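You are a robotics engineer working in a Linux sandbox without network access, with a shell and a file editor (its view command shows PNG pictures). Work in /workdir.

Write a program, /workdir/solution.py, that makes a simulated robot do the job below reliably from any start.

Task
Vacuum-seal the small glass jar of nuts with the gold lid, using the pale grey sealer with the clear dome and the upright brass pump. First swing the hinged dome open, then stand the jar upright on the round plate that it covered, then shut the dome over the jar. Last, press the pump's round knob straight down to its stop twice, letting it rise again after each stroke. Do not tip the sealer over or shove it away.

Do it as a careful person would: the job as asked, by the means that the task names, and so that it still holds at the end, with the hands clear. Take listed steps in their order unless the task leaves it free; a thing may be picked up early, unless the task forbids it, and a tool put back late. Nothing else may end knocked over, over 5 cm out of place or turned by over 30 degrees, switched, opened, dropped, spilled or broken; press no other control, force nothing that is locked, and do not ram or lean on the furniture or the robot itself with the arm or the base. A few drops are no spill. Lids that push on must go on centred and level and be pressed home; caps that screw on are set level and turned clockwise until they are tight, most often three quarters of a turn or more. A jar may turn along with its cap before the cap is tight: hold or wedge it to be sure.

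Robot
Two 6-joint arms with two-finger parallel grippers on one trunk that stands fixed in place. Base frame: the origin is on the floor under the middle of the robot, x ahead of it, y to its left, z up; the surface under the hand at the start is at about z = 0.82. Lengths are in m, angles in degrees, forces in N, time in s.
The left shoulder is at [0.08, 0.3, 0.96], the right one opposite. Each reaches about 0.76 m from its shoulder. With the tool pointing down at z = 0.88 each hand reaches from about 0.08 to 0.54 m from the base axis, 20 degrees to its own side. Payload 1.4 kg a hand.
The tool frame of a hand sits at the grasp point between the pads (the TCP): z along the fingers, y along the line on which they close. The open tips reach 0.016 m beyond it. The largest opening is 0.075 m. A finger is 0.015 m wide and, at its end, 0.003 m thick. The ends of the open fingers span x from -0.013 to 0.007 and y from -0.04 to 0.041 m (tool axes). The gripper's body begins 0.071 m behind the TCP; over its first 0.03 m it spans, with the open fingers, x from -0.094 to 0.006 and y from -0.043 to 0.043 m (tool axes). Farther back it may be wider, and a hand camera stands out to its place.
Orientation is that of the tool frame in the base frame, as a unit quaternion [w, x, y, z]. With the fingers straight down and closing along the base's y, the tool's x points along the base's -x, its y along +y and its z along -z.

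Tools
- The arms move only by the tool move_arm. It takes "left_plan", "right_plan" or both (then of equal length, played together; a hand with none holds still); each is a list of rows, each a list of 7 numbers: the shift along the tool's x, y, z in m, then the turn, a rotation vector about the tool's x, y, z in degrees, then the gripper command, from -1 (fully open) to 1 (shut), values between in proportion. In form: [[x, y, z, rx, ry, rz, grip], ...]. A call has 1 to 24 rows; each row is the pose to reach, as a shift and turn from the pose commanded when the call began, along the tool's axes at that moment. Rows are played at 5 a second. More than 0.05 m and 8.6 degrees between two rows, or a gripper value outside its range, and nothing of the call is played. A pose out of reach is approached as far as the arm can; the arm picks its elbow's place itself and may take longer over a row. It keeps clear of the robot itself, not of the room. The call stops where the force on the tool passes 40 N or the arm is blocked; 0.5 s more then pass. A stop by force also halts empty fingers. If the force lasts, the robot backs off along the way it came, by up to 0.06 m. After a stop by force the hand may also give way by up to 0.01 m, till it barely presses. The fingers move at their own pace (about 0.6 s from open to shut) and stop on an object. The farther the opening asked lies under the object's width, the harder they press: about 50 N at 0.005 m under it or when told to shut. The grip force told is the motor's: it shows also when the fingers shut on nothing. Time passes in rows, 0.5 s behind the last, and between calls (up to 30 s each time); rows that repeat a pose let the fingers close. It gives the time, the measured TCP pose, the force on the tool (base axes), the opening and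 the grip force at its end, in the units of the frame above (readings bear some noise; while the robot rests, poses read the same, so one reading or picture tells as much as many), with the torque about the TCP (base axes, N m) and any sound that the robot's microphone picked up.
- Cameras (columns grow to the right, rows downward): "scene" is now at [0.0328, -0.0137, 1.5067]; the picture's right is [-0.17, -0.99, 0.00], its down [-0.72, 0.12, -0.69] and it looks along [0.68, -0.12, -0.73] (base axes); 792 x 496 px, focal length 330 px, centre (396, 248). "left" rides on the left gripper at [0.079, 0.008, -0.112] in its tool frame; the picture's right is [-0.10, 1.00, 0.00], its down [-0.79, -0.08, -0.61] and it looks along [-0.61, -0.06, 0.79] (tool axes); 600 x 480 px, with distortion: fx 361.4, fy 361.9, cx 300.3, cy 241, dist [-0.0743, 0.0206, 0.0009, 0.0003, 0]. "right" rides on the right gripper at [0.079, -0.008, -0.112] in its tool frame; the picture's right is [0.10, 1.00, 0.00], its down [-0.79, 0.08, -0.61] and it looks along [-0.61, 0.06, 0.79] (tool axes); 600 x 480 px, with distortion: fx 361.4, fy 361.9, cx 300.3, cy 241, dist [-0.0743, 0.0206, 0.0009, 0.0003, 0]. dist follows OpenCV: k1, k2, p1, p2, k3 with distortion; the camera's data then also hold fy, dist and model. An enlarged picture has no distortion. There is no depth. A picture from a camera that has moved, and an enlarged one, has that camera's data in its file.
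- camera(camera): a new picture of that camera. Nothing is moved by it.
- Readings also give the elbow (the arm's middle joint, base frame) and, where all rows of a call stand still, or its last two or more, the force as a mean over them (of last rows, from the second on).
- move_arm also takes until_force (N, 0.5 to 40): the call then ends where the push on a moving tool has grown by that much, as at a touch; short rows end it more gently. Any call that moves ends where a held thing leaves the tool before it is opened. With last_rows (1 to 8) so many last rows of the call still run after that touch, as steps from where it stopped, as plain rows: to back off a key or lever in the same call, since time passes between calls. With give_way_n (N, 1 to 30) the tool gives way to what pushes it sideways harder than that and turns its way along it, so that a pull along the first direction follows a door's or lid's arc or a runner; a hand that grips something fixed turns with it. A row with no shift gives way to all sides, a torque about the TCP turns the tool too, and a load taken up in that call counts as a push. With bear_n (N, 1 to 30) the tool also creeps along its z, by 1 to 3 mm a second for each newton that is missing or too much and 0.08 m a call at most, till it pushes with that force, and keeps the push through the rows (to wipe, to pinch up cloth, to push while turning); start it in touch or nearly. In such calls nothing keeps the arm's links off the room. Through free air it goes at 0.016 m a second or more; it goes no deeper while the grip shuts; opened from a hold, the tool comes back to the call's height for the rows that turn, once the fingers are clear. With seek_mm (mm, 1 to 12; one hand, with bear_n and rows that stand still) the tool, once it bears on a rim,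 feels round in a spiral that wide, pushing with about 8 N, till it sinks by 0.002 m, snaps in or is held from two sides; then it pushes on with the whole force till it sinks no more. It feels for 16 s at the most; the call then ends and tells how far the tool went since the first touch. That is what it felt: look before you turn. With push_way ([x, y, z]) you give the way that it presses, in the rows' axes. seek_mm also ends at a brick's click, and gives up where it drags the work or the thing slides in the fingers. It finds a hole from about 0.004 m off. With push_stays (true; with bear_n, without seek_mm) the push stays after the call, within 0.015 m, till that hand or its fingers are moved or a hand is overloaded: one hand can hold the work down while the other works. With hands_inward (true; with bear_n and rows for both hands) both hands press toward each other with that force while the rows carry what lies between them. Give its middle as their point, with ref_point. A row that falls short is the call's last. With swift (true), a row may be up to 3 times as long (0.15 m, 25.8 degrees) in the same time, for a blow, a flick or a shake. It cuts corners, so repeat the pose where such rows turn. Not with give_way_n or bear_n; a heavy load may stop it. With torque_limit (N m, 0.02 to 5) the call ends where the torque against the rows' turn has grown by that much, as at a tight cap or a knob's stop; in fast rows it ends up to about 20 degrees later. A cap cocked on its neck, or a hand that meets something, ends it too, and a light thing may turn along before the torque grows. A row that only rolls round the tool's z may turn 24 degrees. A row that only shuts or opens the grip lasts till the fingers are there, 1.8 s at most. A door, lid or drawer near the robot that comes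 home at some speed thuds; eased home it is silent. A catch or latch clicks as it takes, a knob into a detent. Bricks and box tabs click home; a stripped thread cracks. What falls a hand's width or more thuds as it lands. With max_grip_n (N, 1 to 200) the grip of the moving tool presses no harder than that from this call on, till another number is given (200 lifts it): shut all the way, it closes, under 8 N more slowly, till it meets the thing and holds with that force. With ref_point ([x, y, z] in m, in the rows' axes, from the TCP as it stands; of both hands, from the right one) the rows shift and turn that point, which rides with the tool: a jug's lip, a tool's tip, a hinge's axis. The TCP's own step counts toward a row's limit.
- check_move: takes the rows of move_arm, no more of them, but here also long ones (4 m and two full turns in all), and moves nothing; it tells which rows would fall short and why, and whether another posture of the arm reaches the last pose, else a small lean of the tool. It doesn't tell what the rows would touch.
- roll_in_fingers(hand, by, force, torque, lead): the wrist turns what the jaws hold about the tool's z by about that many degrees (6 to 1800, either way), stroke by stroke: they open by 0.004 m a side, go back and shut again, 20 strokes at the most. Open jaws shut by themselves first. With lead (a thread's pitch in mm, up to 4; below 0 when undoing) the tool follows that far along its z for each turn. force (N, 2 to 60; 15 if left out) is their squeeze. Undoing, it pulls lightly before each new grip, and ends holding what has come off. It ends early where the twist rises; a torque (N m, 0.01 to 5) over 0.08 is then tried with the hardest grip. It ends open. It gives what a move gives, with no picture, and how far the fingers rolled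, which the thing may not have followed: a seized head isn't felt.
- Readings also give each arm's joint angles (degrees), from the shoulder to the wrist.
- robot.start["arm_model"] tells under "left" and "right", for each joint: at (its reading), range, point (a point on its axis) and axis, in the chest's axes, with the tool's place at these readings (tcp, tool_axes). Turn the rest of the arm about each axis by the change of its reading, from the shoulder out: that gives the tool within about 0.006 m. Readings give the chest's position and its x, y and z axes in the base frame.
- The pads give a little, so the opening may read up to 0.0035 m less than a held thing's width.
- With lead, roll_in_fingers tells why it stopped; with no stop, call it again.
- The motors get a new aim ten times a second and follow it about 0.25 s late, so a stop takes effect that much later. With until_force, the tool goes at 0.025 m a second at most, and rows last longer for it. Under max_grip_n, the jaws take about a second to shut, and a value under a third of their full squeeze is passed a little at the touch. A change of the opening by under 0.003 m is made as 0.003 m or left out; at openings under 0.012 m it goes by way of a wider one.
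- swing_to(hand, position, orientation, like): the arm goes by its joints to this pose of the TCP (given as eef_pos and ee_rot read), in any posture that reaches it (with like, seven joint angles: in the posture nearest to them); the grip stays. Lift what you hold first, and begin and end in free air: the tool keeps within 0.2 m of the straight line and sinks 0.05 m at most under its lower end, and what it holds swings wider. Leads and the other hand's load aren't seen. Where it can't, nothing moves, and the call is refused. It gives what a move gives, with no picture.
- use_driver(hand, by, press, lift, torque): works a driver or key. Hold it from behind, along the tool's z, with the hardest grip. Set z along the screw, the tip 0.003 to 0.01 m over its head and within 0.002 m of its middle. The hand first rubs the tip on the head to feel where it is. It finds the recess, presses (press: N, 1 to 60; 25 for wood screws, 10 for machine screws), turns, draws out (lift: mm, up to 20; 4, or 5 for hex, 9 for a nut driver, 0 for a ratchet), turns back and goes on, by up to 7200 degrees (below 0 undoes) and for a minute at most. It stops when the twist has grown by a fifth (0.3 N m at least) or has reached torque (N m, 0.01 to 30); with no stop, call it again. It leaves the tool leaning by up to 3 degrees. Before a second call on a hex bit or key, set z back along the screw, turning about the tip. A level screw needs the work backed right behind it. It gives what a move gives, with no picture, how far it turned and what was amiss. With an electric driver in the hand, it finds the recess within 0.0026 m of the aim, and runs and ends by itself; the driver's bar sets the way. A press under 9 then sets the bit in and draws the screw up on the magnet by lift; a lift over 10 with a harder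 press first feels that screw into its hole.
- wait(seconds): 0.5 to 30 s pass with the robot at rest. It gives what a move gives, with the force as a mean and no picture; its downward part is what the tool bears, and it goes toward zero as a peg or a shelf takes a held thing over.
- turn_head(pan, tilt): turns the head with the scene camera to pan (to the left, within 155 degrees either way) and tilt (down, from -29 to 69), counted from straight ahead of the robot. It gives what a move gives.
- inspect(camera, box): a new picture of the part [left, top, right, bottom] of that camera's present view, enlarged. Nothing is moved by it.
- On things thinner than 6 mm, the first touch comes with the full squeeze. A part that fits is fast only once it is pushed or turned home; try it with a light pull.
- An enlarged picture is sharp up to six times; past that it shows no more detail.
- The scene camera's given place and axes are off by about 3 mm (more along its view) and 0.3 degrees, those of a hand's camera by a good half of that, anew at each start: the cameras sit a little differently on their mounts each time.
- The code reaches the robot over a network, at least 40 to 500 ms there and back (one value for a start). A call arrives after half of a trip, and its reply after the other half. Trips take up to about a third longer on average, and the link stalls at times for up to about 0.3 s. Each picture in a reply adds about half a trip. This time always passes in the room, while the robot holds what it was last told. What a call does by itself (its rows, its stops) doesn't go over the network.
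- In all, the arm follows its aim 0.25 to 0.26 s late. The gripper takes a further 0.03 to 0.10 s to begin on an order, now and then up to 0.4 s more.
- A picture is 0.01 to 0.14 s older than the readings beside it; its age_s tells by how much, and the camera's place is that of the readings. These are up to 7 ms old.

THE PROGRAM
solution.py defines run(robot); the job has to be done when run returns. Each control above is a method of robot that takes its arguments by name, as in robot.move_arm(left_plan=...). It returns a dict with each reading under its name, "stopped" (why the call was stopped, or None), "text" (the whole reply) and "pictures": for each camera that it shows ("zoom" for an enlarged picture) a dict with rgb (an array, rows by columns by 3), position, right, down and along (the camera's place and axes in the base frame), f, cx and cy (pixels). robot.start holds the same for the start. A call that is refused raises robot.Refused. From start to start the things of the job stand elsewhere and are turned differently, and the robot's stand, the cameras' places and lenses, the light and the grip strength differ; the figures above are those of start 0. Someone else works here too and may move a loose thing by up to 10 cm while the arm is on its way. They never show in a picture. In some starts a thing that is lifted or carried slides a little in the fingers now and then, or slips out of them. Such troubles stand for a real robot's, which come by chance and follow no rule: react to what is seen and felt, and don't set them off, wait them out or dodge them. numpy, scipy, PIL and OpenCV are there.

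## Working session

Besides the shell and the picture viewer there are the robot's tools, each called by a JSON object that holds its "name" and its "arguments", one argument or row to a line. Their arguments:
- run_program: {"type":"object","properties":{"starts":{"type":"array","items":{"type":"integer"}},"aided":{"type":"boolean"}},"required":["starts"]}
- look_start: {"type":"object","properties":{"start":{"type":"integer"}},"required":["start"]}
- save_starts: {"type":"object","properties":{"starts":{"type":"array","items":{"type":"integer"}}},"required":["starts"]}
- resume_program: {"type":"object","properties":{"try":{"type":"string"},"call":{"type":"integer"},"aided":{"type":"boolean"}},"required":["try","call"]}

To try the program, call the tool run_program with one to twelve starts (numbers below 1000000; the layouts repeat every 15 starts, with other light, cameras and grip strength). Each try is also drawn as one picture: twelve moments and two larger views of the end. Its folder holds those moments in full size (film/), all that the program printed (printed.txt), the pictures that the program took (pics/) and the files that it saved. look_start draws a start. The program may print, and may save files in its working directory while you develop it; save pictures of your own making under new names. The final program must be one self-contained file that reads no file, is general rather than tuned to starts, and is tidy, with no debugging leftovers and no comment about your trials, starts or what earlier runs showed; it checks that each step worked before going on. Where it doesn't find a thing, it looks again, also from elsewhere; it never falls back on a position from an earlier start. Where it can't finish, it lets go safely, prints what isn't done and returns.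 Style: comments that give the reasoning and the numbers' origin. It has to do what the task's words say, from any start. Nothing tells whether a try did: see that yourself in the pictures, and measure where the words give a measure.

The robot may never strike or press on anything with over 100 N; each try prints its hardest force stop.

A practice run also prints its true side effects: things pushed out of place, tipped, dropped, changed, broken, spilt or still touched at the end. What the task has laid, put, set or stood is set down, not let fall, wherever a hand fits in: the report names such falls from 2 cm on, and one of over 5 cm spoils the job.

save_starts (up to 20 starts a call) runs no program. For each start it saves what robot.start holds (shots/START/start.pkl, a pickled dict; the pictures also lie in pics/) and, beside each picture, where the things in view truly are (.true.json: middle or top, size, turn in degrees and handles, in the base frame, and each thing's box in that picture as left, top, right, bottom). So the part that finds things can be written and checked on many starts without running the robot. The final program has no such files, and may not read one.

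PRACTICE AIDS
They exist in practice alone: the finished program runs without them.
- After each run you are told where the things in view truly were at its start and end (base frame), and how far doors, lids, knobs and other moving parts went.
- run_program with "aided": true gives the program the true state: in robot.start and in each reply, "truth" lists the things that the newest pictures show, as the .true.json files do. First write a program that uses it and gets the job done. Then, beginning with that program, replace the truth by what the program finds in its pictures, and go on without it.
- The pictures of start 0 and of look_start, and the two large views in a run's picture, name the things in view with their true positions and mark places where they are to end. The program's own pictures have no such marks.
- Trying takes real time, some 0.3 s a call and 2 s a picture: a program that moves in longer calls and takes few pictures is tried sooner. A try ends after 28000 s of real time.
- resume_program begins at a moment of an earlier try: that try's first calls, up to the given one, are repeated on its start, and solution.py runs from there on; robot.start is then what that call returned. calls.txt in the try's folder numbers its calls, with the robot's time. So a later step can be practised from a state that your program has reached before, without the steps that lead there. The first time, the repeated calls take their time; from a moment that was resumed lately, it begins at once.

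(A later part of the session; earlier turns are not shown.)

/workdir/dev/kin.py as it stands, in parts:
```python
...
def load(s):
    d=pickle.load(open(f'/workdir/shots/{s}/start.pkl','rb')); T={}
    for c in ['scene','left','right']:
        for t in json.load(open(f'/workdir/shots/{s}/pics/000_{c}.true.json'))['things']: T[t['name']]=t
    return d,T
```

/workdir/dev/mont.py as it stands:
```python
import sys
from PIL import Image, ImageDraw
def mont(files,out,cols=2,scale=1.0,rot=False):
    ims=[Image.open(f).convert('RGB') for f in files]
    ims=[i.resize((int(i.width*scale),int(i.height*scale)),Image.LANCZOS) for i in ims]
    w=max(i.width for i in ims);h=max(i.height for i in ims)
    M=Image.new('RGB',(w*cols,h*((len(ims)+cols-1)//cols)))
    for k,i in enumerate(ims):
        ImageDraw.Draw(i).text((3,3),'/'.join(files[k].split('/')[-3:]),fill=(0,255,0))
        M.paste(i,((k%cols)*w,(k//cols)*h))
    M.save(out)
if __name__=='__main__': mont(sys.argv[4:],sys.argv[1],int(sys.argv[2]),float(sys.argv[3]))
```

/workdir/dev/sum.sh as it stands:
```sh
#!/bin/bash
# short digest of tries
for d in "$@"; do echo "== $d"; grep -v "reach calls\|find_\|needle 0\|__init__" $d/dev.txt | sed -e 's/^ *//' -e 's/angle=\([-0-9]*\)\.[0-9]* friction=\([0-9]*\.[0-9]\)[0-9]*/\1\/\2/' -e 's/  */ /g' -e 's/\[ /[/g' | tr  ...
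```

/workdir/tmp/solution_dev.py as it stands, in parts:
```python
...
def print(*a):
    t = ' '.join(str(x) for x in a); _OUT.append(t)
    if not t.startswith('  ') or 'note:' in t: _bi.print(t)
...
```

{"name": "run_program", "arguments": {
  "starts": [45,46,47,48,49,50],
  "aided": true
}}

```text
start 45: the program ran to its end; ended at 123 s after 72 calls; force stops 0; side effects: none; picture: runs/025_start45/film.png
truly, at the start (base frame, m): vacuum bell middle [0.582, -0.02, 0.925], turned to -0.0 degrees (shut 0.0, open 88.0); nut jar middle [0.434, 0.225, 0.864], turned -150.0 degrees; vacuum bell plate top [0.586, -0.02, 0.85], turned -90.0 degrees; vacuum pump middle [0.606, -0.145, 1.026], slid to -0.0 (shut 0.0, open 0.065); crown cap middle [0.419, -0.315, 0.823], turned 90.0 degrees; crown cap middle [0.409, -0.27, 0.823], turned 90.0 degrees; crown cap middle [0.418, -0.36, 0.823], turned 90.0 degrees; crown cap middle [0.417, -0.405, 0.823], turned 90.0 degrees; uncapped cider bottle middle [0.53, -0.285, 0.915], turned -90.0 degrees; candle mould middle [0.43, 0.35, 0.865], turned 90.0 degrees; uncapped cider bottle middle [0.53, -0.36, 0.915], turned -90.0 degrees; nut jar lid middle [0.434, 0.225, 0.905], turned -150.0 degrees; beeswax cake middle [0.42, 0.445, 0.831], turned 90.0 degrees; beeswax cake middle [0.42, 0.52, 0.831], turned 90.0 degrees; jar vacuum bell middle [0.576, -0.06, 0.89], turned -90.0 degrees; press bench tool drawer middle [0.498, -0.508, 0.688], slid to 0.0 (shut 0.0, open 0.344)
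truly, at the end (base frame, m): vacuum bell middle [0.723, -0.02, 0.962], turned to 82.0 degrees (shut 0.0, open 88.0); nut jar middle [0.588, -0.019, 0.894], turned -178.0 degrees; vacuum bell plate top [0.586, -0.02, 0.85], turned -90.0 degrees; vacuum pump middle [0.606, -0.145, 1.026], slid to -0.0 (shut 0.0, open 0.065); candle mould middle [0.43, 0.35, 0.865], turned 90.0 degrees; crown cap middle [0.409, -0.27, 0.823], turned 90.0 degrees; crown cap middle [0.419, -0.315, 0.823], turned 90.0 degrees; crown cap middle [0.418, -0.36, 0.823], turned 90.0 degrees; crown cap middle [0.417, -0.405, 0.823], turned 90.0 degrees; beeswax cake middle [0.42, 0.445, 0.831], turned 90.0 degrees; uncapped cider bottle middle [0.53, -0.285, 0.915], turned -90.0 degrees; uncapped cider bottle middle [0.53, -0.36, 0.915], turned -90.0 degrees; apple pulp cake middle [0.42, -0.57, 0.845], turned 90.0 degrees; wax tap middle [0.637, 0.412, 1.003], turned to 0.0 degrees (shut 0.0, open 90.0); vent button middle [0.486, -0.02, 0.852], slid to -0.0 (shut 0.0, open 0.003); nut jar lid middle [0.588, -0.019, 0.935], turned -178.0 degrees
truly, parts that move: vacuum bell turns from 0 (shut) to 88 (open) degrees: -0 at the start, -0 to 82 on the way, 82 at the end; vacuum pump slides from 0 (shut) to 65 (open) mm: -0 at the start, -0 to -0 on the way, -0 at the end; press bench tool drawer slides from 0 (shut) to 344 (open) mm: 0 at the start, 0 to 0 on the way, 0 at the end; press bench crown cap drawer slides from 0 (shut) to 344 (open) mm: 0 at the start, 0 to 0 on the way, 0 at the end; wax tap turns from 0 (shut) to 90 (open) degrees: 0 at the start, 0 to 0 on the way, 0 at the end; press bench candle drawer slides from 0 (shut) to 344 (open) mm: 0 at the start, 0 to 0 on the way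, 0 at the end; vent button slides from 0 (shut) to 3 (open) mm: -0 at the start, -0 to -0 on the way, -0 at the end; crown capper lever turns from 0 (shut) to 72 (open) degrees: 0 at the start, 0 to 0 on the way, 0 at the end
place_jar: the left hand doesn't see the jar where it was; looking again.
Gave up: dev stop. Not done: shut dome, pump.

start 46: the program ran to its end; ended at 175 s after 98 calls; force stops 0; side effects: none; picture: runs/025_start46/film.png
truly, at the start (base frame, m): vacuum bell middle [0.657, -0.07, 0.925], turned to -0.0 degrees (shut 0.0, open 88.0); nut jar middle [0.478, 0.122, 0.864], turned -77.0 degrees; vacuum bell plate top [0.661, -0.07, 0.85], turned -90.0 degrees; vacuum pump middle [0.681, -0.195, 1.026], slid to -0.0 (shut 0.0, open 0.065); candle mould middle [0.48, 0.3, 0.865], turned 90.0 degrees; crown cap middle [0.459, -0.32, 0.823], turned 90.0 degrees; crown cap middle [0.469, -0.365, 0.823], turned 90.0 degrees; beeswax cake middle [0.47, 0.395, 0.831], turned 90.0 degrees; crown cap middle [0.468, -0.41, 0.823], turned 90.0 degrees; crown cap middle [0.467, -0.455, 0.823], turned 90.0 degrees; uncapped cider bottle middle [0.58, -0.335, 0.915], turned -90.0 degrees; beeswax cake middle [0.47, 0.47, 0.831], turned 90.0 degrees; nut jar lid middle [0.478, 0.122, 0.905], turned -77.0 degrees; uncapped cider bottle middle [0.58, -0.41, 0.915], turned -90.0 degrees; press bench crown cap drawer middle [0.548, 0.393, 0.688], slid to 0.0 (shut 0.0, open 0.344); vent button middle [0.561, -0.07, 0.852], slid to -0.0 (shut 0.0, open 0.003)
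truly, at the end (base frame, m): vacuum bell middle [0.788, -0.07, 0.967], turned to 76.3 degrees (shut 0.0, open 88.0); nut jar middle [0.665, -0.074, 0.894], turned -115.0 degrees; vacuum bell plate top [0.661, -0.07, 0.85], turned -90.0 degrees; vacuum pump middle [0.681, -0.195, 1.026], slid to -0.0 (shut 0.0, open 0.065); candle mould middle [0.48, 0.3, 0.865], turned 90.0 degrees; crown cap middle [0.459, -0.32, 0.823], turned 90.0 degrees; crown cap middle [0.469, -0.365, 0.823], turned 90.0 degrees; beeswax cake middle [0.47, 0.395, 0.831], turned 90.0 degrees; crown cap middle [0.468, -0.41, 0.823], turned 90.0 degrees; crown cap middle [0.467, -0.455, 0.823], turned 90.0 degrees; beeswax cake middle [0.47, 0.47, 0.831], turned 90.0 degrees; uncapped cider bottle middle [0.58, -0.335, 0.915], turned -90.0 degrees; uncapped cider bottle middle [0.58, -0.41, 0.915], turned -90.0 degrees; vent button middle [0.561, -0.07, 0.852], slid to -0.0 (shut 0.0, open 0.003); wax tap middle [0.687, 0.362, 1.003], turned to 0.0 degrees (shut 0.0, open 90.0); apple pulp cake middle [0.47, -0.62, 0.845], turned 90.0 degrees
truly, parts that move: vacuum bell turns from 0 (shut) to 88 (open) degrees: -0 at the start, -0 to 76.3 on the way, 76.3 at the end; vacuum pump slides from 0 (shut) to 65 (open) mm: -0 at the start, -0 to -0 on the way, -0 at the end; press bench crown cap drawer slides from 0 (shut) to 344 (open) mm: 0 at the start, 0 to 0 on the way, 0 at the end; vent button slides from 0 (shut) to 3 (open) mm: -0 at the start, -0 to -0 on the way, -0 at the end; wax tap turns from 0 (shut) to 90 (open) degrees: 0 at the start, 0 to 0 on the way, 0 at the end; wax melter dial turns from 0 (shut) to 160 (open) degrees: 0 at the start, 0 to 0 on the way, 0 at the end;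 press bench candle drawer slides from 0 (shut) to 344 (open) mm: 0 at the start, 0 to 0 on the way, 0 at the end; crown capper lever turns from 0 (shut) to 72 (open) degrees: 0 at the start, 0 to 0 on the way, 0 at the end
place_jar: the right hand doesn't see the sealer where it was; looking again.
Gave up: dev stop. Not done: shut dome, pump.

start 47: the program ran to its end; ended at 104 s after 66 calls; force stops 0; side effects: none; picture: runs/025_start47/film.png
truly, at the start (base frame, m): vacuum bell middle [0.64, -0.07, 0.925], turned to -0.0 degrees (shut 0.0, open 88.0); nut jar middle [0.42, 0.214, 0.864], turned -22.0 degrees; vacuum bell plate top [0.644, -0.07, 0.85], turned -90.0 degrees; vacuum pump middle [0.664, -0.195, 1.026], slid to -0.0 (shut 0.0, open 0.065); candle mould middle [0.48, 0.3, 0.865], turned 90.0 degrees; crown cap middle [0.459, -0.32, 0.823], turned 90.0 degrees; nut jar lid middle [0.42, 0.214, 0.905], turned -22.0 degrees; crown cap middle [0.469, -0.365, 0.823], turned 90.0 degrees; beeswax cake middle [0.47, 0.395, 0.831], turned 90.0 degrees; crown cap middle [0.468, -0.41, 0.823], turned 90.0 degrees; crown cap middle [0.467, -0.455, 0.823], turned 90.0 degrees; uncapped cider bottle middle [0.58, -0.335, 0.915], turned -90.0 degrees; beeswax cake middle [0.47, 0.47, 0.831], turned 90.0 degrees; uncapped cider bottle middle [0.58, -0.41, 0.915], turned -90.0 degrees; press bench crown cap drawer middle [0.548, 0.393, 0.688], slid to 0.0 (shut 0.0, open 0.344); vent button middle [0.544, -0.07, 0.852], slid to -0.0 (shut 0.0, open 0.003)
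truly, at the end (base frame, m): vacuum bell middle [0.781, -0.07, 0.963], turned to 81.5 degrees (shut 0.0, open 88.0); nut jar middle [0.642, -0.076, 0.894], turned -53.0 degrees; vacuum bell plate top [0.644, -0.07, 0.85], turned -90.0 degrees; vacuum pump middle [0.664, -0.195, 1.026], slid to -0.0 (shut 0.0, open 0.065); candle mould middle [0.48, 0.3, 0.865], turned 90.0 degrees; beeswax cake middle [0.47, 0.395, 0.831], turned 90.0 degrees; crown cap middle [0.459, -0.32, 0.823], turned 90.0 degrees; crown cap middle [0.469, -0.365, 0.823], turned 90.0 degrees; crown cap middle [0.468, -0.41, 0.823], turned 90.0 degrees; beeswax cake middle [0.47, 0.47, 0.831], turned 90.0 degrees; crown cap middle [0.467, -0.455, 0.823], turned 90.0 degrees; uncapped cider bottle middle [0.58, -0.335, 0.915], turned -90.0 degrees; uncapped cider bottle middle [0.58, -0.41, 0.915], turned -90.0 degrees; vent button middle [0.544, -0.07, 0.852], slid to -0.0 (shut 0.0, open 0.003); wax tap middle [0.687, 0.362, 1.003], turned to 0.0 degrees (shut 0.0, open 90.0); apple pulp cake middle [0.47, -0.62, 0.845], turned 90.0 degrees
truly, parts that move: vacuum bell turns from 0 (shut) to 88 (open) degrees: -0 at the start, -0 to 81.5 on the way, 81.5 at the end; vacuum pump slides from 0 (shut) to 65 (open) mm: -0 at the start, -0 to -0 on the way, -0 at the end; press bench crown cap drawer slides from 0 (shut) to 344 (open) mm: 0 at the start, 0 to 0 on the way, 0 at the end; vent button slides from 0 (shut) to 3 (open) mm: -0 at the start, -0 to -0 on the way, -0 at the end; wax tap turns from 0 (shut) to 90 (open) degrees: 0 at the start, 0 to 0 on the way, 0 at the end; press bench candle drawer slides from 0 (shut) to 344 (open) mm: 0 at the start, 0 to 0 on the way, 0 at the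 end; crown capper lever turns from 0 (shut) to 72 (open) degrees: 0 at the start, 0 to 0 on the way, 0 at the end; wax melter dial turns from 0 (shut) to 160 (open) degrees: 0 at the start, 0 to 0 on the way, 0 at the end
Gave up: dev stop. Not done: shut dome, pump.

start 48: the program ran to its end; ended at 219 s after 136 calls; force stops 0; side effects: none; picture: runs/025_start48/film.png
truly, at the start (base frame, m): vacuum bell middle [0.486, -0.08, 0.925], turned to -0.0 degrees (shut 0.0, open 88.0); nut jar middle [0.514, 0.141, 0.864], turned -36.0 degrees; vacuum bell plate top [0.49, -0.08, 0.85], turned -90.0 degrees; vacuum pump middle [0.51, -0.205, 1.026], slid to -0.0 (shut 0.0, open 0.065); crown cap middle [0.409, -0.37, 0.823], turned 90.0 degrees; crown cap middle [0.419, -0.415, 0.823], turned 90.0 degrees; beeswax cake middle [0.42, 0.345, 0.831], turned 90.0 degrees; candle mould middle [0.43, 0.25, 0.865], turned 90.0 degrees; uncapped cider bottle middle [0.53, -0.385, 0.915], turned -90.0 degrees; crown cap middle [0.418, -0.46, 0.823], turned 90.0 degrees; beeswax cake middle [0.42, 0.42, 0.831], turned 90.0 degrees; jar vacuum bell middle [0.48, -0.12, 0.89], turned -90.0 degrees; uncapped cider bottle middle [0.53, -0.46, 0.915], turned -90.0 degrees; crown cap middle [0.417, -0.505, 0.823], turned 90.0 degrees; vent button middle [0.39, -0.08, 0.852], slid to -0.0 (shut 0.0, open 0.003); nut jar lid middle [0.514, 0.141, 0.905], turned -36.0 degrees
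truly, at the end (base frame, m): vacuum bell middle [0.634, -0.08, 0.959], turned to 85.6 degrees (shut 0.0, open 88.0); nut jar middle [0.494, -0.077, 0.894], turned -41.0 degrees; vacuum bell plate top [0.49, -0.08, 0.85], turned -90.0 degrees; vacuum pump middle [0.51, -0.205, 1.026], slid to -0.0 (shut 0.0, open 0.065); candle mould middle [0.429, 0.25, 0.865], turned 89.0 degrees; beeswax cake middle [0.42, 0.345, 0.831], turned 90.0 degrees; crown cap middle [0.409, -0.37, 0.823], turned 90.0 degrees; beeswax cake middle [0.42, 0.42, 0.831], turned 90.0 degrees; crown cap middle [0.419, -0.415, 0.823], turned 90.0 degrees; uncapped cider bottle middle [0.53, -0.385, 0.915], turned -90.0 degrees; crown cap middle [0.418, -0.46, 0.823], turned 90.0 degrees; vent button middle [0.39, -0.08, 0.852], slid to -0.0 (shut 0.0, open 0.003); nut jar lid middle [0.494, -0.077, 0.935], turned -29.0 degrees; jar vacuum bell middle [0.48, -0.12, 0.89], turned -90.0 degrees; uncapped cider bottle middle [0.53, -0.46, 0.915], turned -90.0 degrees; crown cap middle [0.417, -0.505, 0.823], turned 90.0 degrees
truly, parts that move: vacuum bell turns from 0 (shut) to 88 (open) degrees: -0 at the start, -0 to 85.6 on the way, 85.6 at the end; vacuum pump slides from 0 (shut) to 65 (open) mm: -0 at the start, -0 to -0 on the way, -0 at the end; vent button slides from 0 (shut) to 3 (open) mm: -0 at the start, -0 to -0 on the way, -0 at the end; press bench crown cap drawer slides from 0 (shut) to 344 (open) mm: 0 at the start, 0 to 0 on the way, 0 at the end; wax tap turns from 0 (shut) to 90 (open) degrees: 0 at the start, 0 to 0 on the way, 0 at the end; press bench candle drawer slides from 0 (shut) to 344 (open) mm: 0 at the start, 0 to 0 on the way, 0 at the end; crown capper lever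 turns from 0 (shut) to 72 (open) degrees: 0 at the start, 0 to 0 on the way, 0 at the end; wax melter dial turns from 0 (shut) to 160 (open) degrees: 0 at the start, 0 to 0 on the way, 0 at the end
place_jar: the left hand doesn't see the jar where it was; looking again.
  #65 note: ['stopped in row 2 (right hand): the held thing left the tool; the commanded pose is now the measured one']
place_jar: stopped in row 2 (right hand): the held thing left the tool; the commanded pose is now the measured one; looking again.
Gave up: dev stop. Not done: shut dome, pump.

start 49: the program ran to its end; ended at 156 s after 117 calls; force stops 0; side effects: none; picture: runs/025_start49/film.png
truly, at the start (base frame, m): vacuum bell middle [0.536, -0.07, 0.925], turned to -0.0 degrees (shut 0.0, open 88.0); nut jar middle [0.345, 0.181, 0.864], turned -117.0 degrees; vacuum bell plate top [0.54, -0.07, 0.85], turned -90.0 degrees; vacuum pump middle [0.56, -0.195, 1.026], slid to -0.0 (shut 0.0, open 0.065); candle mould middle [0.38, 0.3, 0.865], turned 90.0 degrees; crown cap middle [0.359, -0.32, 0.823], turned 90.0 degrees; crown cap middle [0.369, -0.365, 0.823], turned 90.0 degrees; beeswax cake middle [0.37, 0.395, 0.831], turned 90.0 degrees; nut jar lid middle [0.345, 0.181, 0.905], turned -117.0 degrees; crown cap middle [0.368, -0.41, 0.823], turned 90.0 degrees; crown cap middle [0.367, -0.455, 0.823], turned 90.0 degrees; uncapped cider bottle middle [0.48, -0.335, 0.915], turned -90.0 degrees; beeswax cake middle [0.37, 0.47, 0.831], turned 90.0 degrees; uncapped cider bottle middle [0.48, -0.41, 0.915], turned -90.0 degrees; press bench crown cap drawer middle [0.448, 0.393, 0.688], slid to 0.0 (shut 0.0, open 0.344); wax melter dial middle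 [0.62, 0.446, 0.895], turned to 0.0 degrees (shut 0.0, open 160.0)
truly, at the end (base frame, m): vacuum bell middle [0.68, -0.07, 0.961], turned to 83.5 degrees (shut 0.0, open 88.0); nut jar middle [0.546, -0.069, 0.894], turned -137.0 degrees; vacuum bell plate top [0.54, -0.07, 0.85], turned -90.0 degrees; vacuum pump middle [0.56, -0.195, 1.026], slid to -0.0 (shut 0.0, open 0.065); candle mould middle [0.38, 0.3, 0.865], turned 90.0 degrees; crown cap middle [0.359, -0.32, 0.823], turned 90.0 degrees; crown cap middle [0.369, -0.365, 0.823], turned 90.0 degrees; uncapped cider bottle middle [0.48, -0.335, 0.915], turned -90.0 degrees; beeswax cake middle [0.37, 0.395, 0.831], turned 90.0 degrees; crown cap middle [0.368, -0.41, 0.823], turned 90.0 degrees; uncapped cider bottle middle [0.48, -0.41, 0.915], turned -90.0 degrees; crown cap middle [0.367, -0.455, 0.823], turned 90.0 degrees; beeswax cake middle [0.37, 0.47, 0.831], turned 90.0 degrees; wax tap middle [0.587, 0.362, 1.003], turned to 0.0 degrees (shut 0.0, open 90.0); vent button middle [0.44, -0.07, 0.852], slid to -0.0 (shut 0.0, open 0.003); nut jar lid middle [0.546, -0.069, 0.935], turned -131.0 degrees
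truly, parts that move: vacuum bell turns from 0 (shut) to 88 (open) degrees: -0 at the start, -0 to 83.5 on the way, 83.5 at the end; vacuum pump slides from 0 (shut) to 65 (open) mm: -0 at the start, -0 to -0 on the way, -0 at the end; press bench crown cap drawer slides from 0 (shut) to 344 (open) mm: 0 at the start, 0 to 0 on the way, 0 at the end; wax melter dial turns from 0 (shut) to 160 (open) degrees: 0 at the start, 0 to 0 on the way, 0 at the end; vent button slides from 0 (shut) to 3 (open) mm: -0 at the start, -0 to -0 on the way, -0 at the end; wax tap turns from 0 (shut) to 90 (open) degrees: 0 at the start, 0 to 0 on the way, 0 at the end; press bench candle drawer slides from 0 (shut) to 344 (open) mm: 0 at the start, 0 to 0 on the way, 0 at the end; crown capper lever turns from 0 (shut) to 72 (open) degrees: 0 at the start, 0 to 0 on the way, 0 at the end
place_jar: the right hand doesn't see the jar where it was; looking again.
  #70 note: ['stopped in row 4 (right hand): the held thing left the tool; the commanded pose is now the measured one']
place_jar: stopped in row 4 (right hand): the held thing left the tool; the commanded pose is now the measured one; looking again.
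Gave up: dev stop. Not done: shut dome, pump.

start 50: the program ran to its end; ended at 107 s after 76 calls; force stops 0; side effects: none; picture: runs/025_start50/film.png
truly, at the start (base frame, m): vacuum bell middle [0.536, -0.116, 0.925], turned to -0.0 degrees (shut 0.0, open 88.0); nut jar middle [0.471, 0.116, 0.864], turned -120.0 degrees; vacuum bell plate top [0.54, -0.116, 0.85], turned -90.0 degrees; vacuum pump middle [0.56, -0.241, 1.026], slid to -0.0 (shut 0.0, open 0.065); candle mould middle [0.48, 0.3, 0.865], turned 90.0 degrees; crown cap middle [0.459, -0.32, 0.823], turned 90.0 degrees; crown cap middle [0.469, -0.365, 0.823], turned 90.0 degrees; beeswax cake middle [0.47, 0.395, 0.831], turned 90.0 degrees; crown cap middle [0.468, -0.41, 0.823], turned 90.0 degrees; crown cap middle [0.467, -0.455, 0.823], turned 90.0 degrees; uncapped cider bottle middle [0.58, -0.335, 0.915], turned -90.0 degrees; vent button middle [0.44, -0.116, 0.852], slid to -0.0 (shut 0.0, open 0.003); beeswax cake middle [0.47, 0.47, 0.831], turned 90.0 degrees; jar vacuum bell middle [0.53, -0.156, 0.89], turned -90.0 degrees; nut jar lid middle [0.471, 0.116, 0.905], turned -120.0 degrees; uncapped cider bottle middle [0.58, -0.41, 0.915], turned -90.0 degrees
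truly, at the end (base frame, m): vacuum bell middle [0.679, -0.116, 0.961], turned to 83.1 degrees (shut 0.0, open 88.0); nut jar middle [0.543, -0.117, 0.894], turned -161.0 degrees; vacuum bell plate top [0.54, -0.116, 0.85], turned -90.0 degrees; vacuum pump middle [0.56, -0.241, 1.026], slid to -0.0 (shut 0.0, open 0.065); candle mould middle [0.48, 0.3, 0.865], turned 90.0 degrees; crown cap middle [0.459, -0.32, 0.823], turned 90.0 degrees; crown cap middle [0.469, -0.365, 0.823], turned 90.0 degrees; crown cap middle [0.468, -0.41, 0.823], turned 90.0 degrees; beeswax cake middle [0.47, 0.395, 0.831], turned 90.0 degrees; vent button middle [0.44, -0.116, 0.852], slid to -0.0 (shut 0.0, open 0.003); crown cap middle [0.467, -0.455, 0.823], turned 90.0 degrees; nut jar lid middle [0.543, -0.117, 0.935], turned 178.0 degrees; uncapped cider bottle middle [0.58, -0.335, 0.915], turned -90.0 degrees; beeswax cake middle [0.47, 0.47, 0.831], turned 90.0 degrees; jar vacuum bell middle [0.53, -0.156, 0.89], turned -90.0 degrees; uncapped cider bottle middle [0.58, -0.41, 0.915], turned -90.0 degrees
truly, parts that move: vacuum bell turns from 0 (shut) to 88 (open) degrees: -0 at the start, -0 to 83.1 on the way, 83.1 at the end; vacuum pump slides from 0 (shut) to 65 (open) mm: -0 at the start, -0 to -0 on the way, -0 at the end; vent button slides from 0 (shut) to 3 (open) mm: -0 at the start, -0 to -0 on the way, -0 at the end; press bench crown cap drawer slides from 0 (shut) to 344 (open) mm: 0 at the start, 0 to 0 on the way, 0 at the end; wax tap turns from 0 (shut) to 90 (open) degrees: 0 at the start, 0 to 0 on the way, 0 at the end; press bench candle drawer slides from 0 (shut) to 344 (open) mm: 0 at the start, 0 to 0 on the way, 0 at the end; crown capper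 lever turns from 0 (shut) to 72 (open) degrees: 0 at the start, 0 to 0 on the way, 0 at the end; wax melter dial turns from 0 (shut) to 160 (open) degrees: 0 at the start, 0 to 0 on the way, 0 at the end
place_jar: the right hand doesn't see the jar where it was; looking again.
Gave up: dev stop. Not done: shut dome, pump.
```

```bash
cd /workdir; dev/sum.sh runs/025_start4[6789] | cut -c1-1100
```

```text
== runs/025_start46
t=10.2 angle=0.0 jar-plate=[-183. 191. -30.] nb=3 TRUE angle=-0.0 jar-plate=[-183. 192. -30.];
 open_dome;#11 sealer 0.95 [1.8 -8.2 7.9] [-0.4 3. -1.6];#14 dome 0.93 [1.4 0.4 -0.1] [-0.7 -0.1 -0.5];#17 grip w=0.0109 f=23.1;48/3.5;67/3.3;74/3.4;79/3.6;#23 grip w=0.0748 f=0.0;t=55.7 angle=76.0 jar-plate=[-183. 191. -30.] nb=2 TRUE angle=76.2 jar-plate=[-183. 192. -30.];jar truly moved by (0.0, 0.04);
 place_jar;room=0.0191 arm=right skew=0.0 pitch=40.0 yaw=-10.2695;#33 jar 0.91 [13.1 -14. -22.7] [3.3 1.6 3.8];#36 jar 0.80 [3.1 -4.3 -2.5] [0.7 0.4 0.5];#38 jar 0.78 [3.3 -2.2 -0.8] [0.2 -0.6 0.3];#41 jar 0.79 [2.1 0.4 -0.1] [-0.1 -0.5 0. ];#43 jar 0.79 [1.1 -3.4 0.8] [-0.1 0. 0.7];#44 grip w=0.0706 f=30.1;#50 look_at_held 0.77 [-0.1 -0.6 -0.4];#53 look_at_held 0.75 [0. 0. 0.];#54 sealer 0.35 [-3.9 10.2 5.8] [-1.4 0.4 -0.9];place_jar: the right hand doesn't see the sealer where it was; looking again.;#58 grip w=0.075 f=0.0;t=116.6 angle=76.0 jar-plate=[-183. 186. -30.] nb=3 TRUE angle=76.2 jar-plate=[-182. 187. -30.];
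 place_jar;room=0.0191 arm=right skew=0.0 pitch=40.0 yaw=-10.2696;#68 jar 0.88 [2.9 -2.4 3.8] [0.4 4.4 0.8];#71 jar 0.85 [-1.2 -2.9 0.9] [0.5 0.2 0.3];#75 jar 0.76 [1.1 0.4 -0.1] [-0. -0. -0.1];#77 jar 0.75 [2.9 -2.6 0.1] [0.1 -0.5 0.3];#78 grip w=0.0703 f=30.8;#81 look_at_held 0.78 [-0.3 -0.6 0.2];#84 look_at_held 0.72 [0. 0. 0.];#85 sealer 0.91 [-3.3 1. 3.7] [-2.2 -0.3 -2.4];#88 look_at_held 0.74 [0.2 -0.1 -0.2];#91 grip w=0.075 f=0.1;t=171.9 angle=76.0 jar-plate=[3. -3. 0.] nb=2 TRUE angle=76.3 jar-plate=[4. -4. 0.];Gave up: dev stop. Not done: shut dome, pump.;
== runs/025_start47
t=9.0 angle=0.0 jar-plate=[-223. 283. -30.] nb=3 TRUE angle=-0.0 jar-plate=[-224. 284. -30.];
 open_dome;#11 sealer 0.95 [3.7 2.3 6.9] [2.1 -0.3 -3.1];#14 dome 0.94 [1. 2.2 -0.7] [-0.3 0.3 -0.1];#17 grip w=0.0109 f=22.8;52/3.5;71/3.0;80/3.0;85/2.8;#23 grip w=0.075 f=0.1;t=49.0 angle=81.0 jar-plate=[-223. 283. -30.] nb=4 TRUE angle=81.5 jar-plate=[-224. 284. -30.];jar truly moved by (0.025, -0.02);
 place_jar;room=0.0258 arm=right skew=0.0 pitch=40.0 yaw=0.0;#33 jar 0.80 [-7. 9.4 4.4] [-3.1 2.9 -1.6];#36 jar 0.83 [2.1 6. -2. ] [-0.8 0.3 -0.8];#42 jar 0.84 [1.4 0.8 3.1] [-0. -0.4 -0.2];#44 jar 0.71 [0.4 3.1 0.3] [-0.2 -0. -0.3];#45 grip w=0.0693 f=24.8;#48 look_at_held 0.75 [0.2 -0.2 0.4];#52 look_at_held 0.74 [0.1 0.3 -0.2];#53 sealer 0.63 [0.9 -17.9 2.7] [3.2 -1.8 3. ];#56 look_at_held 0.77 [0.7 0.1 -0.6];#59 grip w=0.075 f=0.0;t=102.0 angle=81.0 jar-plate=[-2. -7. -0.] nb=4 TRUE angle=81.5 jar-plate=[-2. -6. 0.];Gave up: dev stop. Not done: shut dome, pump.;
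== runs/025_start48
t=9.4 angle=0.0 jar-plate=[24. 220. -31.] nb=3 TRUE angle=-0.0 jar-plate=[24. 221. -30.];
 open_dome;#11 sealer 0.95 [1. -0.2 9.2] [2.7 -0.7 -3. ];#14 dome 0.92 [1.5 1.1 -0.6] [-0.2 0.5 -0. ];#17 grip w=0.0109 f=18.0;50/3.5;70/3.8;79/4.0;84/4.0;#23 grip w=0.075 f=0.2;t=53.5 angle=85.0 jar-plate=[24. 220. -31.] nb=3 TRUE angle=85.5 jar-plate=[24. 221. -30.];jar truly moved by (-0.045, 0);
 place_jar;room=0.016 arm=left skew=0.0 pitch=40.0 yaw=0.0;#33 jar 0.61 [-0.8 8.1 -8.8] [-2.3 0.5 -1.8];#35 jar 0.54 [-2.1 -0.6 -0.6] [0.4 -0.7 -0.4];#44 jar 0.39 [0. 0. 0.] [0. 0. 0.];place_jar: the left hand doesn't see the jar where it was; looking again.;t=82.1 angle=85.0 jar-plate=[38. 221. -31.] nb=3 TRUE angle=85.5 jar-plate=[37. 222. -30.];
 place_jar;room=0.0218 arm=right skew=-10.0 pitch=40.0 yaw=0.0;#54 jar 0.88 [-2.2 -2. 1.4] [0.4 2.9 0.7];#57 jar 0.84 [-0.8 0.8 2.4] [-0.6 0.6 0.5];#59 jar 0.78 [0.6 1.4 0.1] [-0. -0.1 -0.3];#62 jar 0.78 [0.5 -0.1 -0.5] [-0. 0.2 0. ];#63 grip w=0.0711 f=37.2;#65 note: ['stopped in row 2 (right hand): the held thing left the tool; the commanded pose is now the measured one'];place_jar: stopped in row 2 (right hand): the held thing left the tool; the commanded pose is now the measured one; looking again.;#66 grip w=0.0748 f=0.2;t=118.7 angle=85.0 jar-plate=[39. 223. -31.] nb=2 TRUE angle=85.5 jar-plate=[39. 224. -30.];
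 place_jar;room=0.0134 arm=right skew=0.0 pitch=40.0 yaw=0.0;#76 jar 0.88 [0.2 -1.6 9.7] [2.5 3.3 -1.8];#79 jar 0.82 [2.1 -1.1 2.7] [0. -0.6 0.4];#82 jar 0.83 [-1.5 0.1 -1. ] [-0.1 0.8 0.1];#84 jar 0.75 [-0.3 0.3 0.9] [-0. 0.4 -0. ];#85 grip w=0.0692 f=29.5;#88 look_at_held 0.57 [-0.5 0.4 20.9];#91 look_at_held 0.64 [6.6 -1. 0.6];#92 sealer 0.93 [0.5 2.6 -1.9] [-0.3 -1. 0.1];#94 look_at_held 0.64 [0. 0. 0.];#97 grip w=0.075 f=0.0;t=169.0 angle=85.5 jar-plate=[-20. -10. -0.] nb=3 TRUE angle=85.5 jar-plate=[-20. -10. 0.];
 place_jar;room=0.0257 arm=left skew=0.0 pitch=40.0 yaw=-0.0;#107 jar 0.85 [-0.4 0.5 7.7] [-2.1 3.6 2.1];#109 jar 0.82 [1.2 1. -0.3] [-0.5 0.2 0.3];#114 jar 0.80 [2.7 0.9 0.7] [-0.2 -0.7 -0. ];#116 jar 0.75 [-1.7 2.4 0.9] [0.2 0.4 -0.7];#117 grip w=0.0713 f=36.5;#120 look_at_held 0.73 [0. 0. 0.];#122 look_at_held 0.76 [0. 0. 0.];#123 sealer 0.66 [2. -1.3 2.1] [1.4 -0.7 1.3];#126 look_at_held 0.75 [-1. -0.1 0.8];#129 grip w=0.075 f=0.1;t=217.0 angle=86.0 jar-plate=[3. 3. -0.] nb=3 TRUE angle=85.6 jar-plate=[4. 3. 0.];Gave up: dev stop. Not done: shut dome, pump.;
== runs/025_start49
t=8.8 angle=0.0 jar-plate=[-195. 250. -29.] nb=3 TRUE angle=-0.0 jar-plate=[-195. 251. -30.];
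 open_dome;#11 sealer 0.94 [6. 8.9 -15.8] [-1.4 -3.2 1. ];#15 dome 0.93 [-1.2 -0.4 -1.4] [0. -0.2 -0.3];#19 grip w=0.011 f=24.7;50/3.5;70/3.5;79/3.7;85/3.5;#25 grip w=0.0745 f=0.1;t=48.0 angle=83.0 jar-plate=[-195. 250. -29.] nb=3 TRUE angle=83.5 jar-plate=[-195. 251. -30.];jar truly moved by (0.05, 0.0);
 place_jar;room=0.0258 arm=right skew=0.0 pitch=40.0 yaw=-0.0;#35 jar 0.49 [-2.9 -0. -4.5] [1.3 0.1 -1.5];place_jar: the right hand doesn't see the jar where it was; looking again.;t=61.6 angle=83.0 jar-plate=[-195. 250. -29.] nb=3 TRUE angle=83.5 jar-plate=[-195. 251. -30.];
 place_jar;room=0.0258 arm=right skew=-0.0 pitch=40.0 yaw=0.0;#45 jar 0.75 [-6.4 9.6 -4.9] [-1.9 -3. -3. ];#48 jar 0.80 [2.2 1.9 -0.9] [-0.6 0.1 0.2];#51 jar 0.79 [-0.2 2.3 -0.1] [-0.2 0.4 -0.3];#55 jar 0.76 [-1.7 -1.4 0.7] [0.4 0.5 -0.1];#62 jar 0.79 [0. 0. 0.] [0. 0. 0.];#65 jar 0.71 [3.4 2.2 -0.7] [-0.1 -0.6 -0.3];#66 grip w=0.0703 f=31.0;#69 look_at_held 0.71 [0. 0. 0.];#70 note: ['stopped in row 4 (right hand): the held thing left the tool; the commanded pose is now the measured one'];place_jar: stopped in row 4 (right hand): the held thing left the tool; the commanded pose is now the measured one; looking again.;#71 grip w=0.0745 f=0.1;t=104.6 angle=83.0 jar-plate=[-192. 242. -30.] nb=4 TRUE angle=83.5 jar-plate=[-192. 243. -30.];
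 place_jar;room=0.0258 arm=right skew=0.0 pitch=40.0 yaw=-0.0;#81 jar 0.80 [-11.5 9.2 -5.5] [-2. -1.9 -3. ];#83 jar 0.80 [4.7 3.6 -2.9] [-0.3 0. -0.7];#88 jar 0.82 [2.2 1.3 2.8] [-0.2 -1. -0.1];#92 jar 0.80 [0.9 0.2 -0.4] [-0. 0.5 -0. ];#95 jar 0.68 [-0.9 2.6 -0.6] [-0.3 0.6 -0.1];#96 grip w=0.0693 f=26.5;#99 look_at_held 0.71 [1.1 -0.4 -1. ];#103 look_at_held 0.66 [0. 0. 0.];#104 sealer 0.94 [6. -3.2 -6.5] [3.2 -2.1 2.4];#107 look_at_held 0.72 [0.8 0.4 -1.2];#110 grip w=0.075 f=0.1;t=154.8 angle=84.0 jar-plate=[6. 1. -1.] nb=3 TRUE angle=83.5 jar-plate=[6. 1. 0.];Gave up: dev stop. Not done: shut dome, pump.;
```

```bash
cd /workdir; cat > dev/jar.py <<'E'
import pickle, sys, numpy as np
d=sys.argv[1]; log=pickle.load(open(d+'/log.pkl','rb')); side=sys.argv[4] if len(sys.argv)>4 else 'right'
for i in range(int(sys.argv[2]), min(len(log)-1,int(sys.argv[3]))+1):
    n,k,e=log[i]; T={t['name']:t for t in e.get('truth',[])}
    if n!='move_arm': continue
    p=k.get(side+'_plan',[])
    print(f"#{i} t={e['time']} r={len(p)} {e[side+'_eef_pos']} w={e[side+'_gripper_width']}", *[f"{n[:9]}{T[n]['centre']}/{T[n]['tilt']}" for n in ('nut jar','nut jar lid','candle mould') if n in T], 'STOP' if e['stopped'] else '')
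E
python3 dev/jar.py runs/025_start48 58 72; python3 dev/jar.py runs/025_start49 62 76
```

```text
#58 t=95.8 r=3 [0.491, 0.1234, 0.8801] w=0.075 nut jar[0.527, 0.142, 0.864]/0 nut jar l[0.528, 0.142, 0.905]/0 candle mo[0.429, 0.25, 0.865]/0 
#60 t=99.0 r=8 [0.5221, 0.1432, 0.8726] w=0.075 nut jar[0.527, 0.142, 0.864]/0 nut jar l[0.528, 0.142, 0.905]/0 candle mo[0.429, 0.25, 0.865]/0 
#61 t=100.2 r=2 [0.5224, 0.1429, 0.8686] w=0.075 nut jar[0.527, 0.142, 0.864]/0 nut jar l[0.528, 0.142, 0.905]/0 candle mo[0.429, 0.25, 0.865]/0 
#63 t=102.6 r=3 [0.5225, 0.1431, 0.8687] w=0.0711 nut jar[0.528, 0.142, 0.864]/0 nut jar l[0.528, 0.142, 0.905]/0 candle mo[0.429, 0.25, 0.865]/0 
#64 t=106.0 r=13 [0.5217, 0.1409, 0.8931] w=0.0712 nut jar[0.526, 0.14, 0.886]/3 nut jar l[0.528, 0.141, 0.927]/3 candle mo[0.429, 0.25, 0.865]/0 
#65 t=108.1 r=2 [0.5259, 0.1456, 0.9229] w=0.0658 nut jar[0.529, 0.144, 0.864]/0 nut jar l[0.529, 0.143, 0.905]/0 candle mo[0.429, 0.25, 0.865]/0 STOP
#66 t=109.7 r=3 [0.5264, 0.1458, 0.9234] w=0.0748 nut jar[0.529, 0.144, 0.864]/0 nut jar l[0.529, 0.143, 0.905]/0 candle mo[0.429, 0.25, 0.865]/0 
#67 t=112.3 r=9 [0.4665, 0.1022, 0.9962] w=0.0748 nut jar[0.529, 0.144, 0.864]/0 nut jar l[0.529, 0.143, 0.905]/0 candle mo[0.429, 0.25, 0.865]/0 
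#68 t=116.4 r=16 [0.2824, -0.2949, 1.0714] w=0.0748 nut jar[0.529, 0.144, 0.864]/0 nut jar l[0.529, 0.143, 0.905]/0 candle mo[0.429, 0.25, 0.865]/0 
#63 t=85.6 r=8 [0.3536, 0.1739, 0.8617] w=0.0745 nut jar[0.345, 0.182, 0.864]/0 nut jar l[0.345, 0.182, 0.905]/0 candle mo[0.38, 0.3, 0.865]/0 
#64 t=86.6 r=2 [0.3521, 0.1722, 0.8507] w=0.0745 nut jar[0.345, 0.182, 0.864]/0 nut jar l[0.345, 0.182, 0.905]/0 candle mo[0.38, 0.3, 0.865]/0 
#66 t=88.9 r=3 [0.352, 0.1723, 0.8507] w=0.0703 nut jar[0.344, 0.183, 0.864]/0 nut jar l[0.343, 0.183, 0.905]/0 candle mo[0.38, 0.3, 0.865]/0 
#67 t=92.1 r=13 [0.3511, 0.1695, 0.8789] w=0.0703 nut jar[0.342, 0.181, 0.891]/2 nut jar l[0.342, 0.182, 0.932]/2 candle mo[0.38, 0.3, 0.865]/0 
#68 t=93.1 r=2 [0.3539, 0.171, 0.8951] w=0.0703 nut jar[0.343, 0.183, 0.907]/0 nut jar l[0.343, 0.183, 0.948]/0 candle mo[0.38, 0.3, 0.865]/0 
#70 t=95.3 r=23 [0.3758, 0.135, 0.9181] w=0.0655 nut jar[0.348, 0.173, 0.864]/0 nut jar l[0.348, 0.173, 0.905]/0 candle mo[0.38, 0.3, 0.865]/0 STOP
#71 t=96.7 r=3 [0.3759, 0.1349, 0.9182] w=0.0745 nut jar[0.348, 0.173, 0.864]/0 nut jar l[0.348, 0.173, 0.905]/0 candle mo[0.38, 0.3, 0.865]/0 
#72 t=99.1 r=9 [0.3318, 0.067, 0.9831] w=0.0745 nut jar[0.348, 0.173, 0.864]/0 nut jar l[0.348, 0.173, 0.905]/0 candle mo[0.38, 0.3, 0.865]/0 
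#73 t=102.7 r=15 [0.2718, -0.3184, 1.0608] w=0.0745 nut jar[0.348, 0.173, 0.864]/0 nut jar l[0.348, 0.173, 0.905]/0 candle mo[0.38, 0.3, 0.865]/0 
```

```bash
cd /workdir; python3 dev/jar.py runs/025_start48 83 98; python3 dev/mont.py tmp/m.png 3 0.9 runs/025_start48/fit_0{33,35,84,88,91,94}.jpg
```

```text
#83 t=136.6 r=8 [0.5211, 0.1467, 0.8693] w=0.0748 nut jar[0.529, 0.144, 0.864]/0 nut jar l[0.529, 0.143, 0.905]/0 candle mo[0.429, 0.25, 0.865]/0 
#85 t=139.1 r=3 [0.5216, 0.1472, 0.869] w=0.0692 nut jar[0.529, 0.144, 0.864]/0 nut jar l[0.529, 0.144, 0.905]/0 candle mo[0.429, 0.25, 0.865]/0 
#86 t=142.6 r=13 [0.5192, 0.1447, 0.8957] w=0.0692 nut jar[0.517, 0.134, 0.869]/2 nut jar l[0.518, 0.135, 0.91]/2 candle mo[0.429, 0.25, 0.865]/0 
#87 t=143.8 r=2 [0.5208, 0.1462, 0.9149] w=0.0692 nut jar[0.519, 0.136, 0.887]/0 nut jar l[0.519, 0.136, 0.928]/0 candle mo[0.429, 0.25, 0.865]/0 
#89 t=149.8 r=22 [0.3788, -0.1281, 0.9395] w=0.0692 nut jar[0.375, -0.135, 0.915]/2 nut jar l[0.374, -0.136, 0.956]/2 candle mo[0.429, 0.25, 0.865]/0 
#90 t=151.0 r=2 [0.3719, -0.1324, 0.9273] w=0.0692 nut jar[0.368, -0.14, 0.904]/1 nut jar l[0.367, -0.14, 0.945]/1 candle mo[0.429, 0.25, 0.865]/0 
#93 t=155.2 r=9 [0.4754, -0.0833, 0.9322] w=0.0692 nut jar[0.47, -0.089, 0.909]/0 nut jar l[0.47, -0.09, 0.95]/0 candle mo[0.429, 0.25, 0.865]/0 
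#95 t=158.6 r=9 [0.4748, -0.084, 0.9164] w=0.0692 nut jar[0.47, -0.09, 0.894]/0 nut jar l[0.47, -0.09, 0.935]/0 candle mo[0.429, 0.25, 0.865]/0 
#96 t=159.8 r=2 [0.4751, -0.0837, 0.9169] w=0.0692 nut jar[0.47, -0.09, 0.894]/0 nut jar l[0.47, -0.09, 0.935]/0 candle mo[0.429, 0.25, 0.865]/0 
#97 t=161.2 r=3 [0.4752, -0.0841, 0.9169] w=0.075 nut jar[0.47, -0.09, 0.894]/0 nut jar l[0.47, -0.09, 0.935]/0 candle mo[0.429, 0.25, 0.865]/0 
#98 t=163.6 r=8 [0.4088, -0.1191, 0.9811] w=0.075 nut jar[0.47, -0.09, 0.894]/0 nut jar l[0.47, -0.09, 0.935]/0 candle mo[0.429, 0.25, 0.865]/0 
```

View /workdir/tmp/m.png

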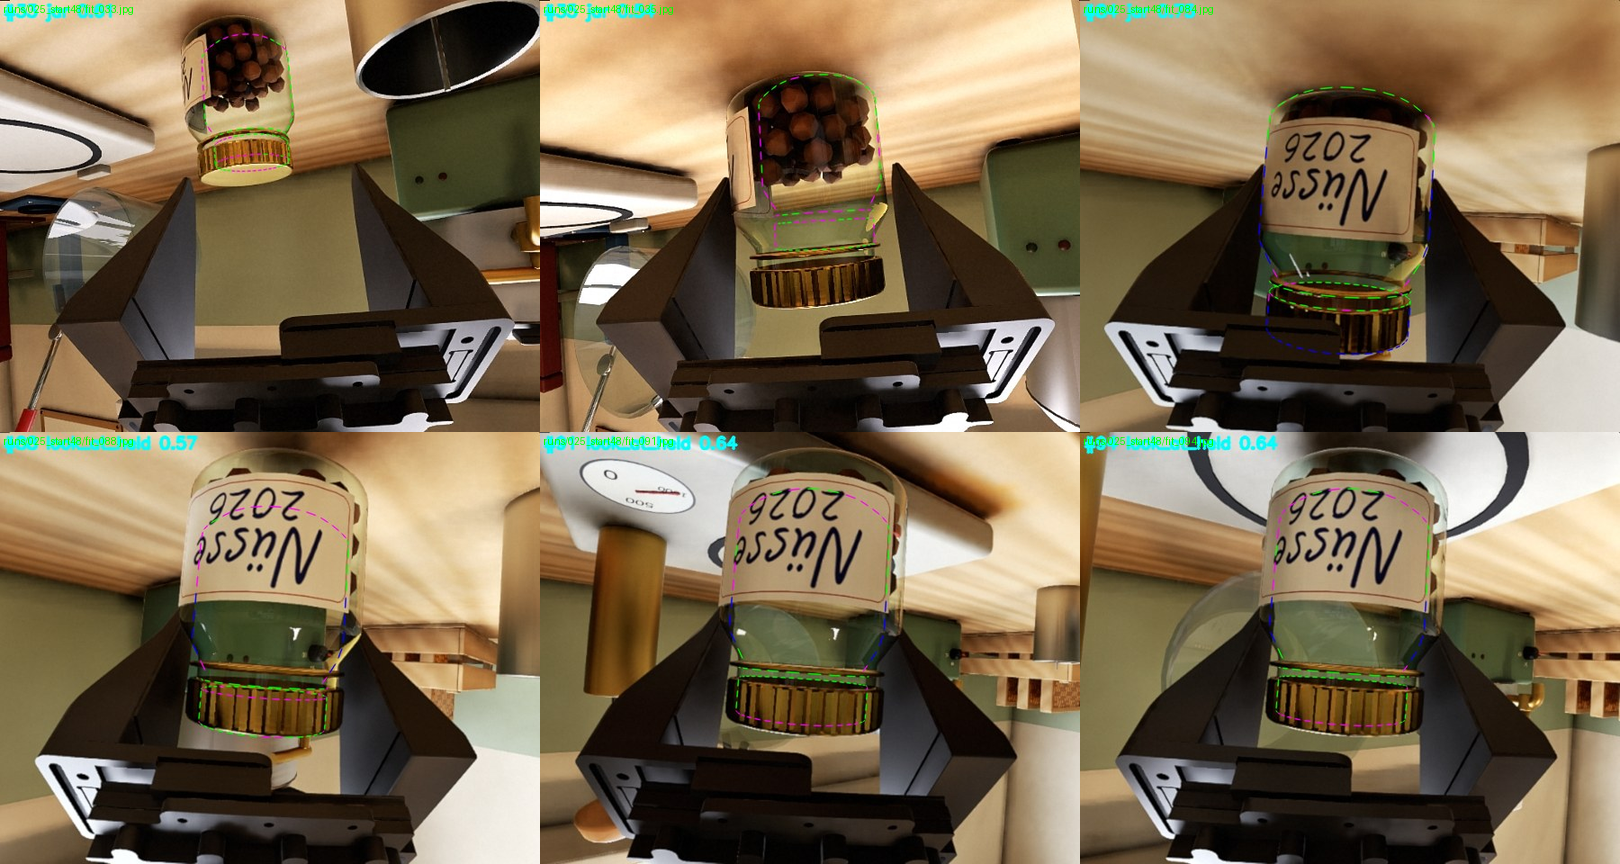

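```bash
cd /workdir; cat dev/replay.py; cat dev/hv.py dev/S.py | head -40; ls runs/*/looks.pkl | wc -l
```

```text
"""replays the chain of hand looks of tries with the present code: python3 dev/replay.py 'PRIOR=0.008' dirs"""
import sys, pickle, os; sys.path.insert(0,'dev')
os.environ['OMP_NUM_THREADS']='1'; os.environ['OPENBLAS_NUM_THREADS']='1'
import S, data, numpy as np, cv2
from multiprocessing import Pool
cv2.setNumThreads(1)
exec(sys.argv[1], S.__dict__)
def mkview(L,pic):
    v=S.View(pic); seat=v.pose@S.inverse(L['mount'])
    for c in (*S.finger_edges(L['width']), S.PALM): v.hide(S.apply(seat,c))
    return v,seat
def one(d):
    Ls=pickle.load(open(d+'/looks.pkl','rb')); P=data.by_call(d); E={'left':np.eye(4),'right':np.eye(4)}; out=[]
    for L in Ls:
        pic=P[L['call']][1]; v,seat=mkview(L,pic); n=L['name']; s=L['side']
        if n=='look_at_held': continue
        if L['held'] is not None: v.hide(S.silhouette(v.eye,S.apply(seat@L['held'],S.turned((0,0),S.JAR_BODY+S.LID))))
        a=L['angle']
        ol={'sealer':S.sealer_outline,'dome':lambda e:S.grasp_outline(e,a),'jar':S.jar_outline,'pump':S.knob_outline}[n]
        pose=L['read']@E[s]
        place=lambda x: v.pose@S.inverse(pose@S.hand_error(x)@L['mount'])@L['thing']
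        x,sup=v.find(ol,place,L['doubt'])
        E[s]=E[s]@S.hand_error(x); tip=S.hand_error(x)[:3,3]*1000
        kind=n+('_open' if n=='dome' and a>20 else '')+('_held' if L['held'] is not None else '')+('_F' if L['doubt'][0]>0.0055 else '_S' if L['doubt'][0]>0.004 else '_s')
        out.append((d,L['call'],kind,sup,tip,np.degrees(x[3:]),float(np.sum((x/L['doubt'])**2))))
    return out
if __name__=='__main__':
    with Pool(8) as p: R=sum(p.map(one,sys.argv[2:]),[])
    np.set_printoptions(precision=1,suppress=True)
    for k in sorted({r[2] for r in R}):
        rs=[r for r in R if r[2]==k]; t=np.array([r[4] for r in rs]); a=np.array([r[5] for r in rs]); s=[r[3] for r in rs]
        print(f'{k:16s} n={len(rs):3d} sup min={min(s):.2f} mean={np.mean(s):.2f} tip mean',t.mean(0),'sd',t.std(0),'max',abs(t).max(0),'rot mean',a.mean(0),'sd',a.std(0), f'chi2 max={max(r[6] for r in rs):.0f}')
    for r in R:
        if r[2].endswith('_s') and abs(r[4]).max()>4.5 or r[2]=='dome_S' and abs(r[4]).max()>7: print('  ',r[0],r[1],r[2],f'{r[3]:.2f}',r[4],r[5])
from data import *
from S import *
from draw import *
def read_pose(R,h): return frame(R[h+'_eef_pos'],unquat(R[h+'_ee_rot']))
def handview(p,R,h):
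    V=View(p); Tl=read_pose(R,h); w=R[h+'_gripper_width']
    for e in finger_edges(w): V.hide(apply(Tl,e))
    V.hide(apply(Tl,[(0.007,-0.06,-0.062),(0.007,0.06,-0.062),(-0.06,0.06,-0.09),(-0.06,-0.06,-0.09)]))
    return V,Tl
WR=np.array([-0.043,0,-0.13])
def errpose(x): return frame(x[:3])@about(WR,x[3:6])
def handplace(Tl,obj): return lambda x:Tl@np.linalg.inv(Tl@errpose(x))@obj
SP=[.006,.006,.006,.035,.05,.035]
import glob
for _f in sorted(glob.glob('/workdir/src/[a-z]_*.py')): exec(compile(open(_f).read(),_f,'exec'))
29
```

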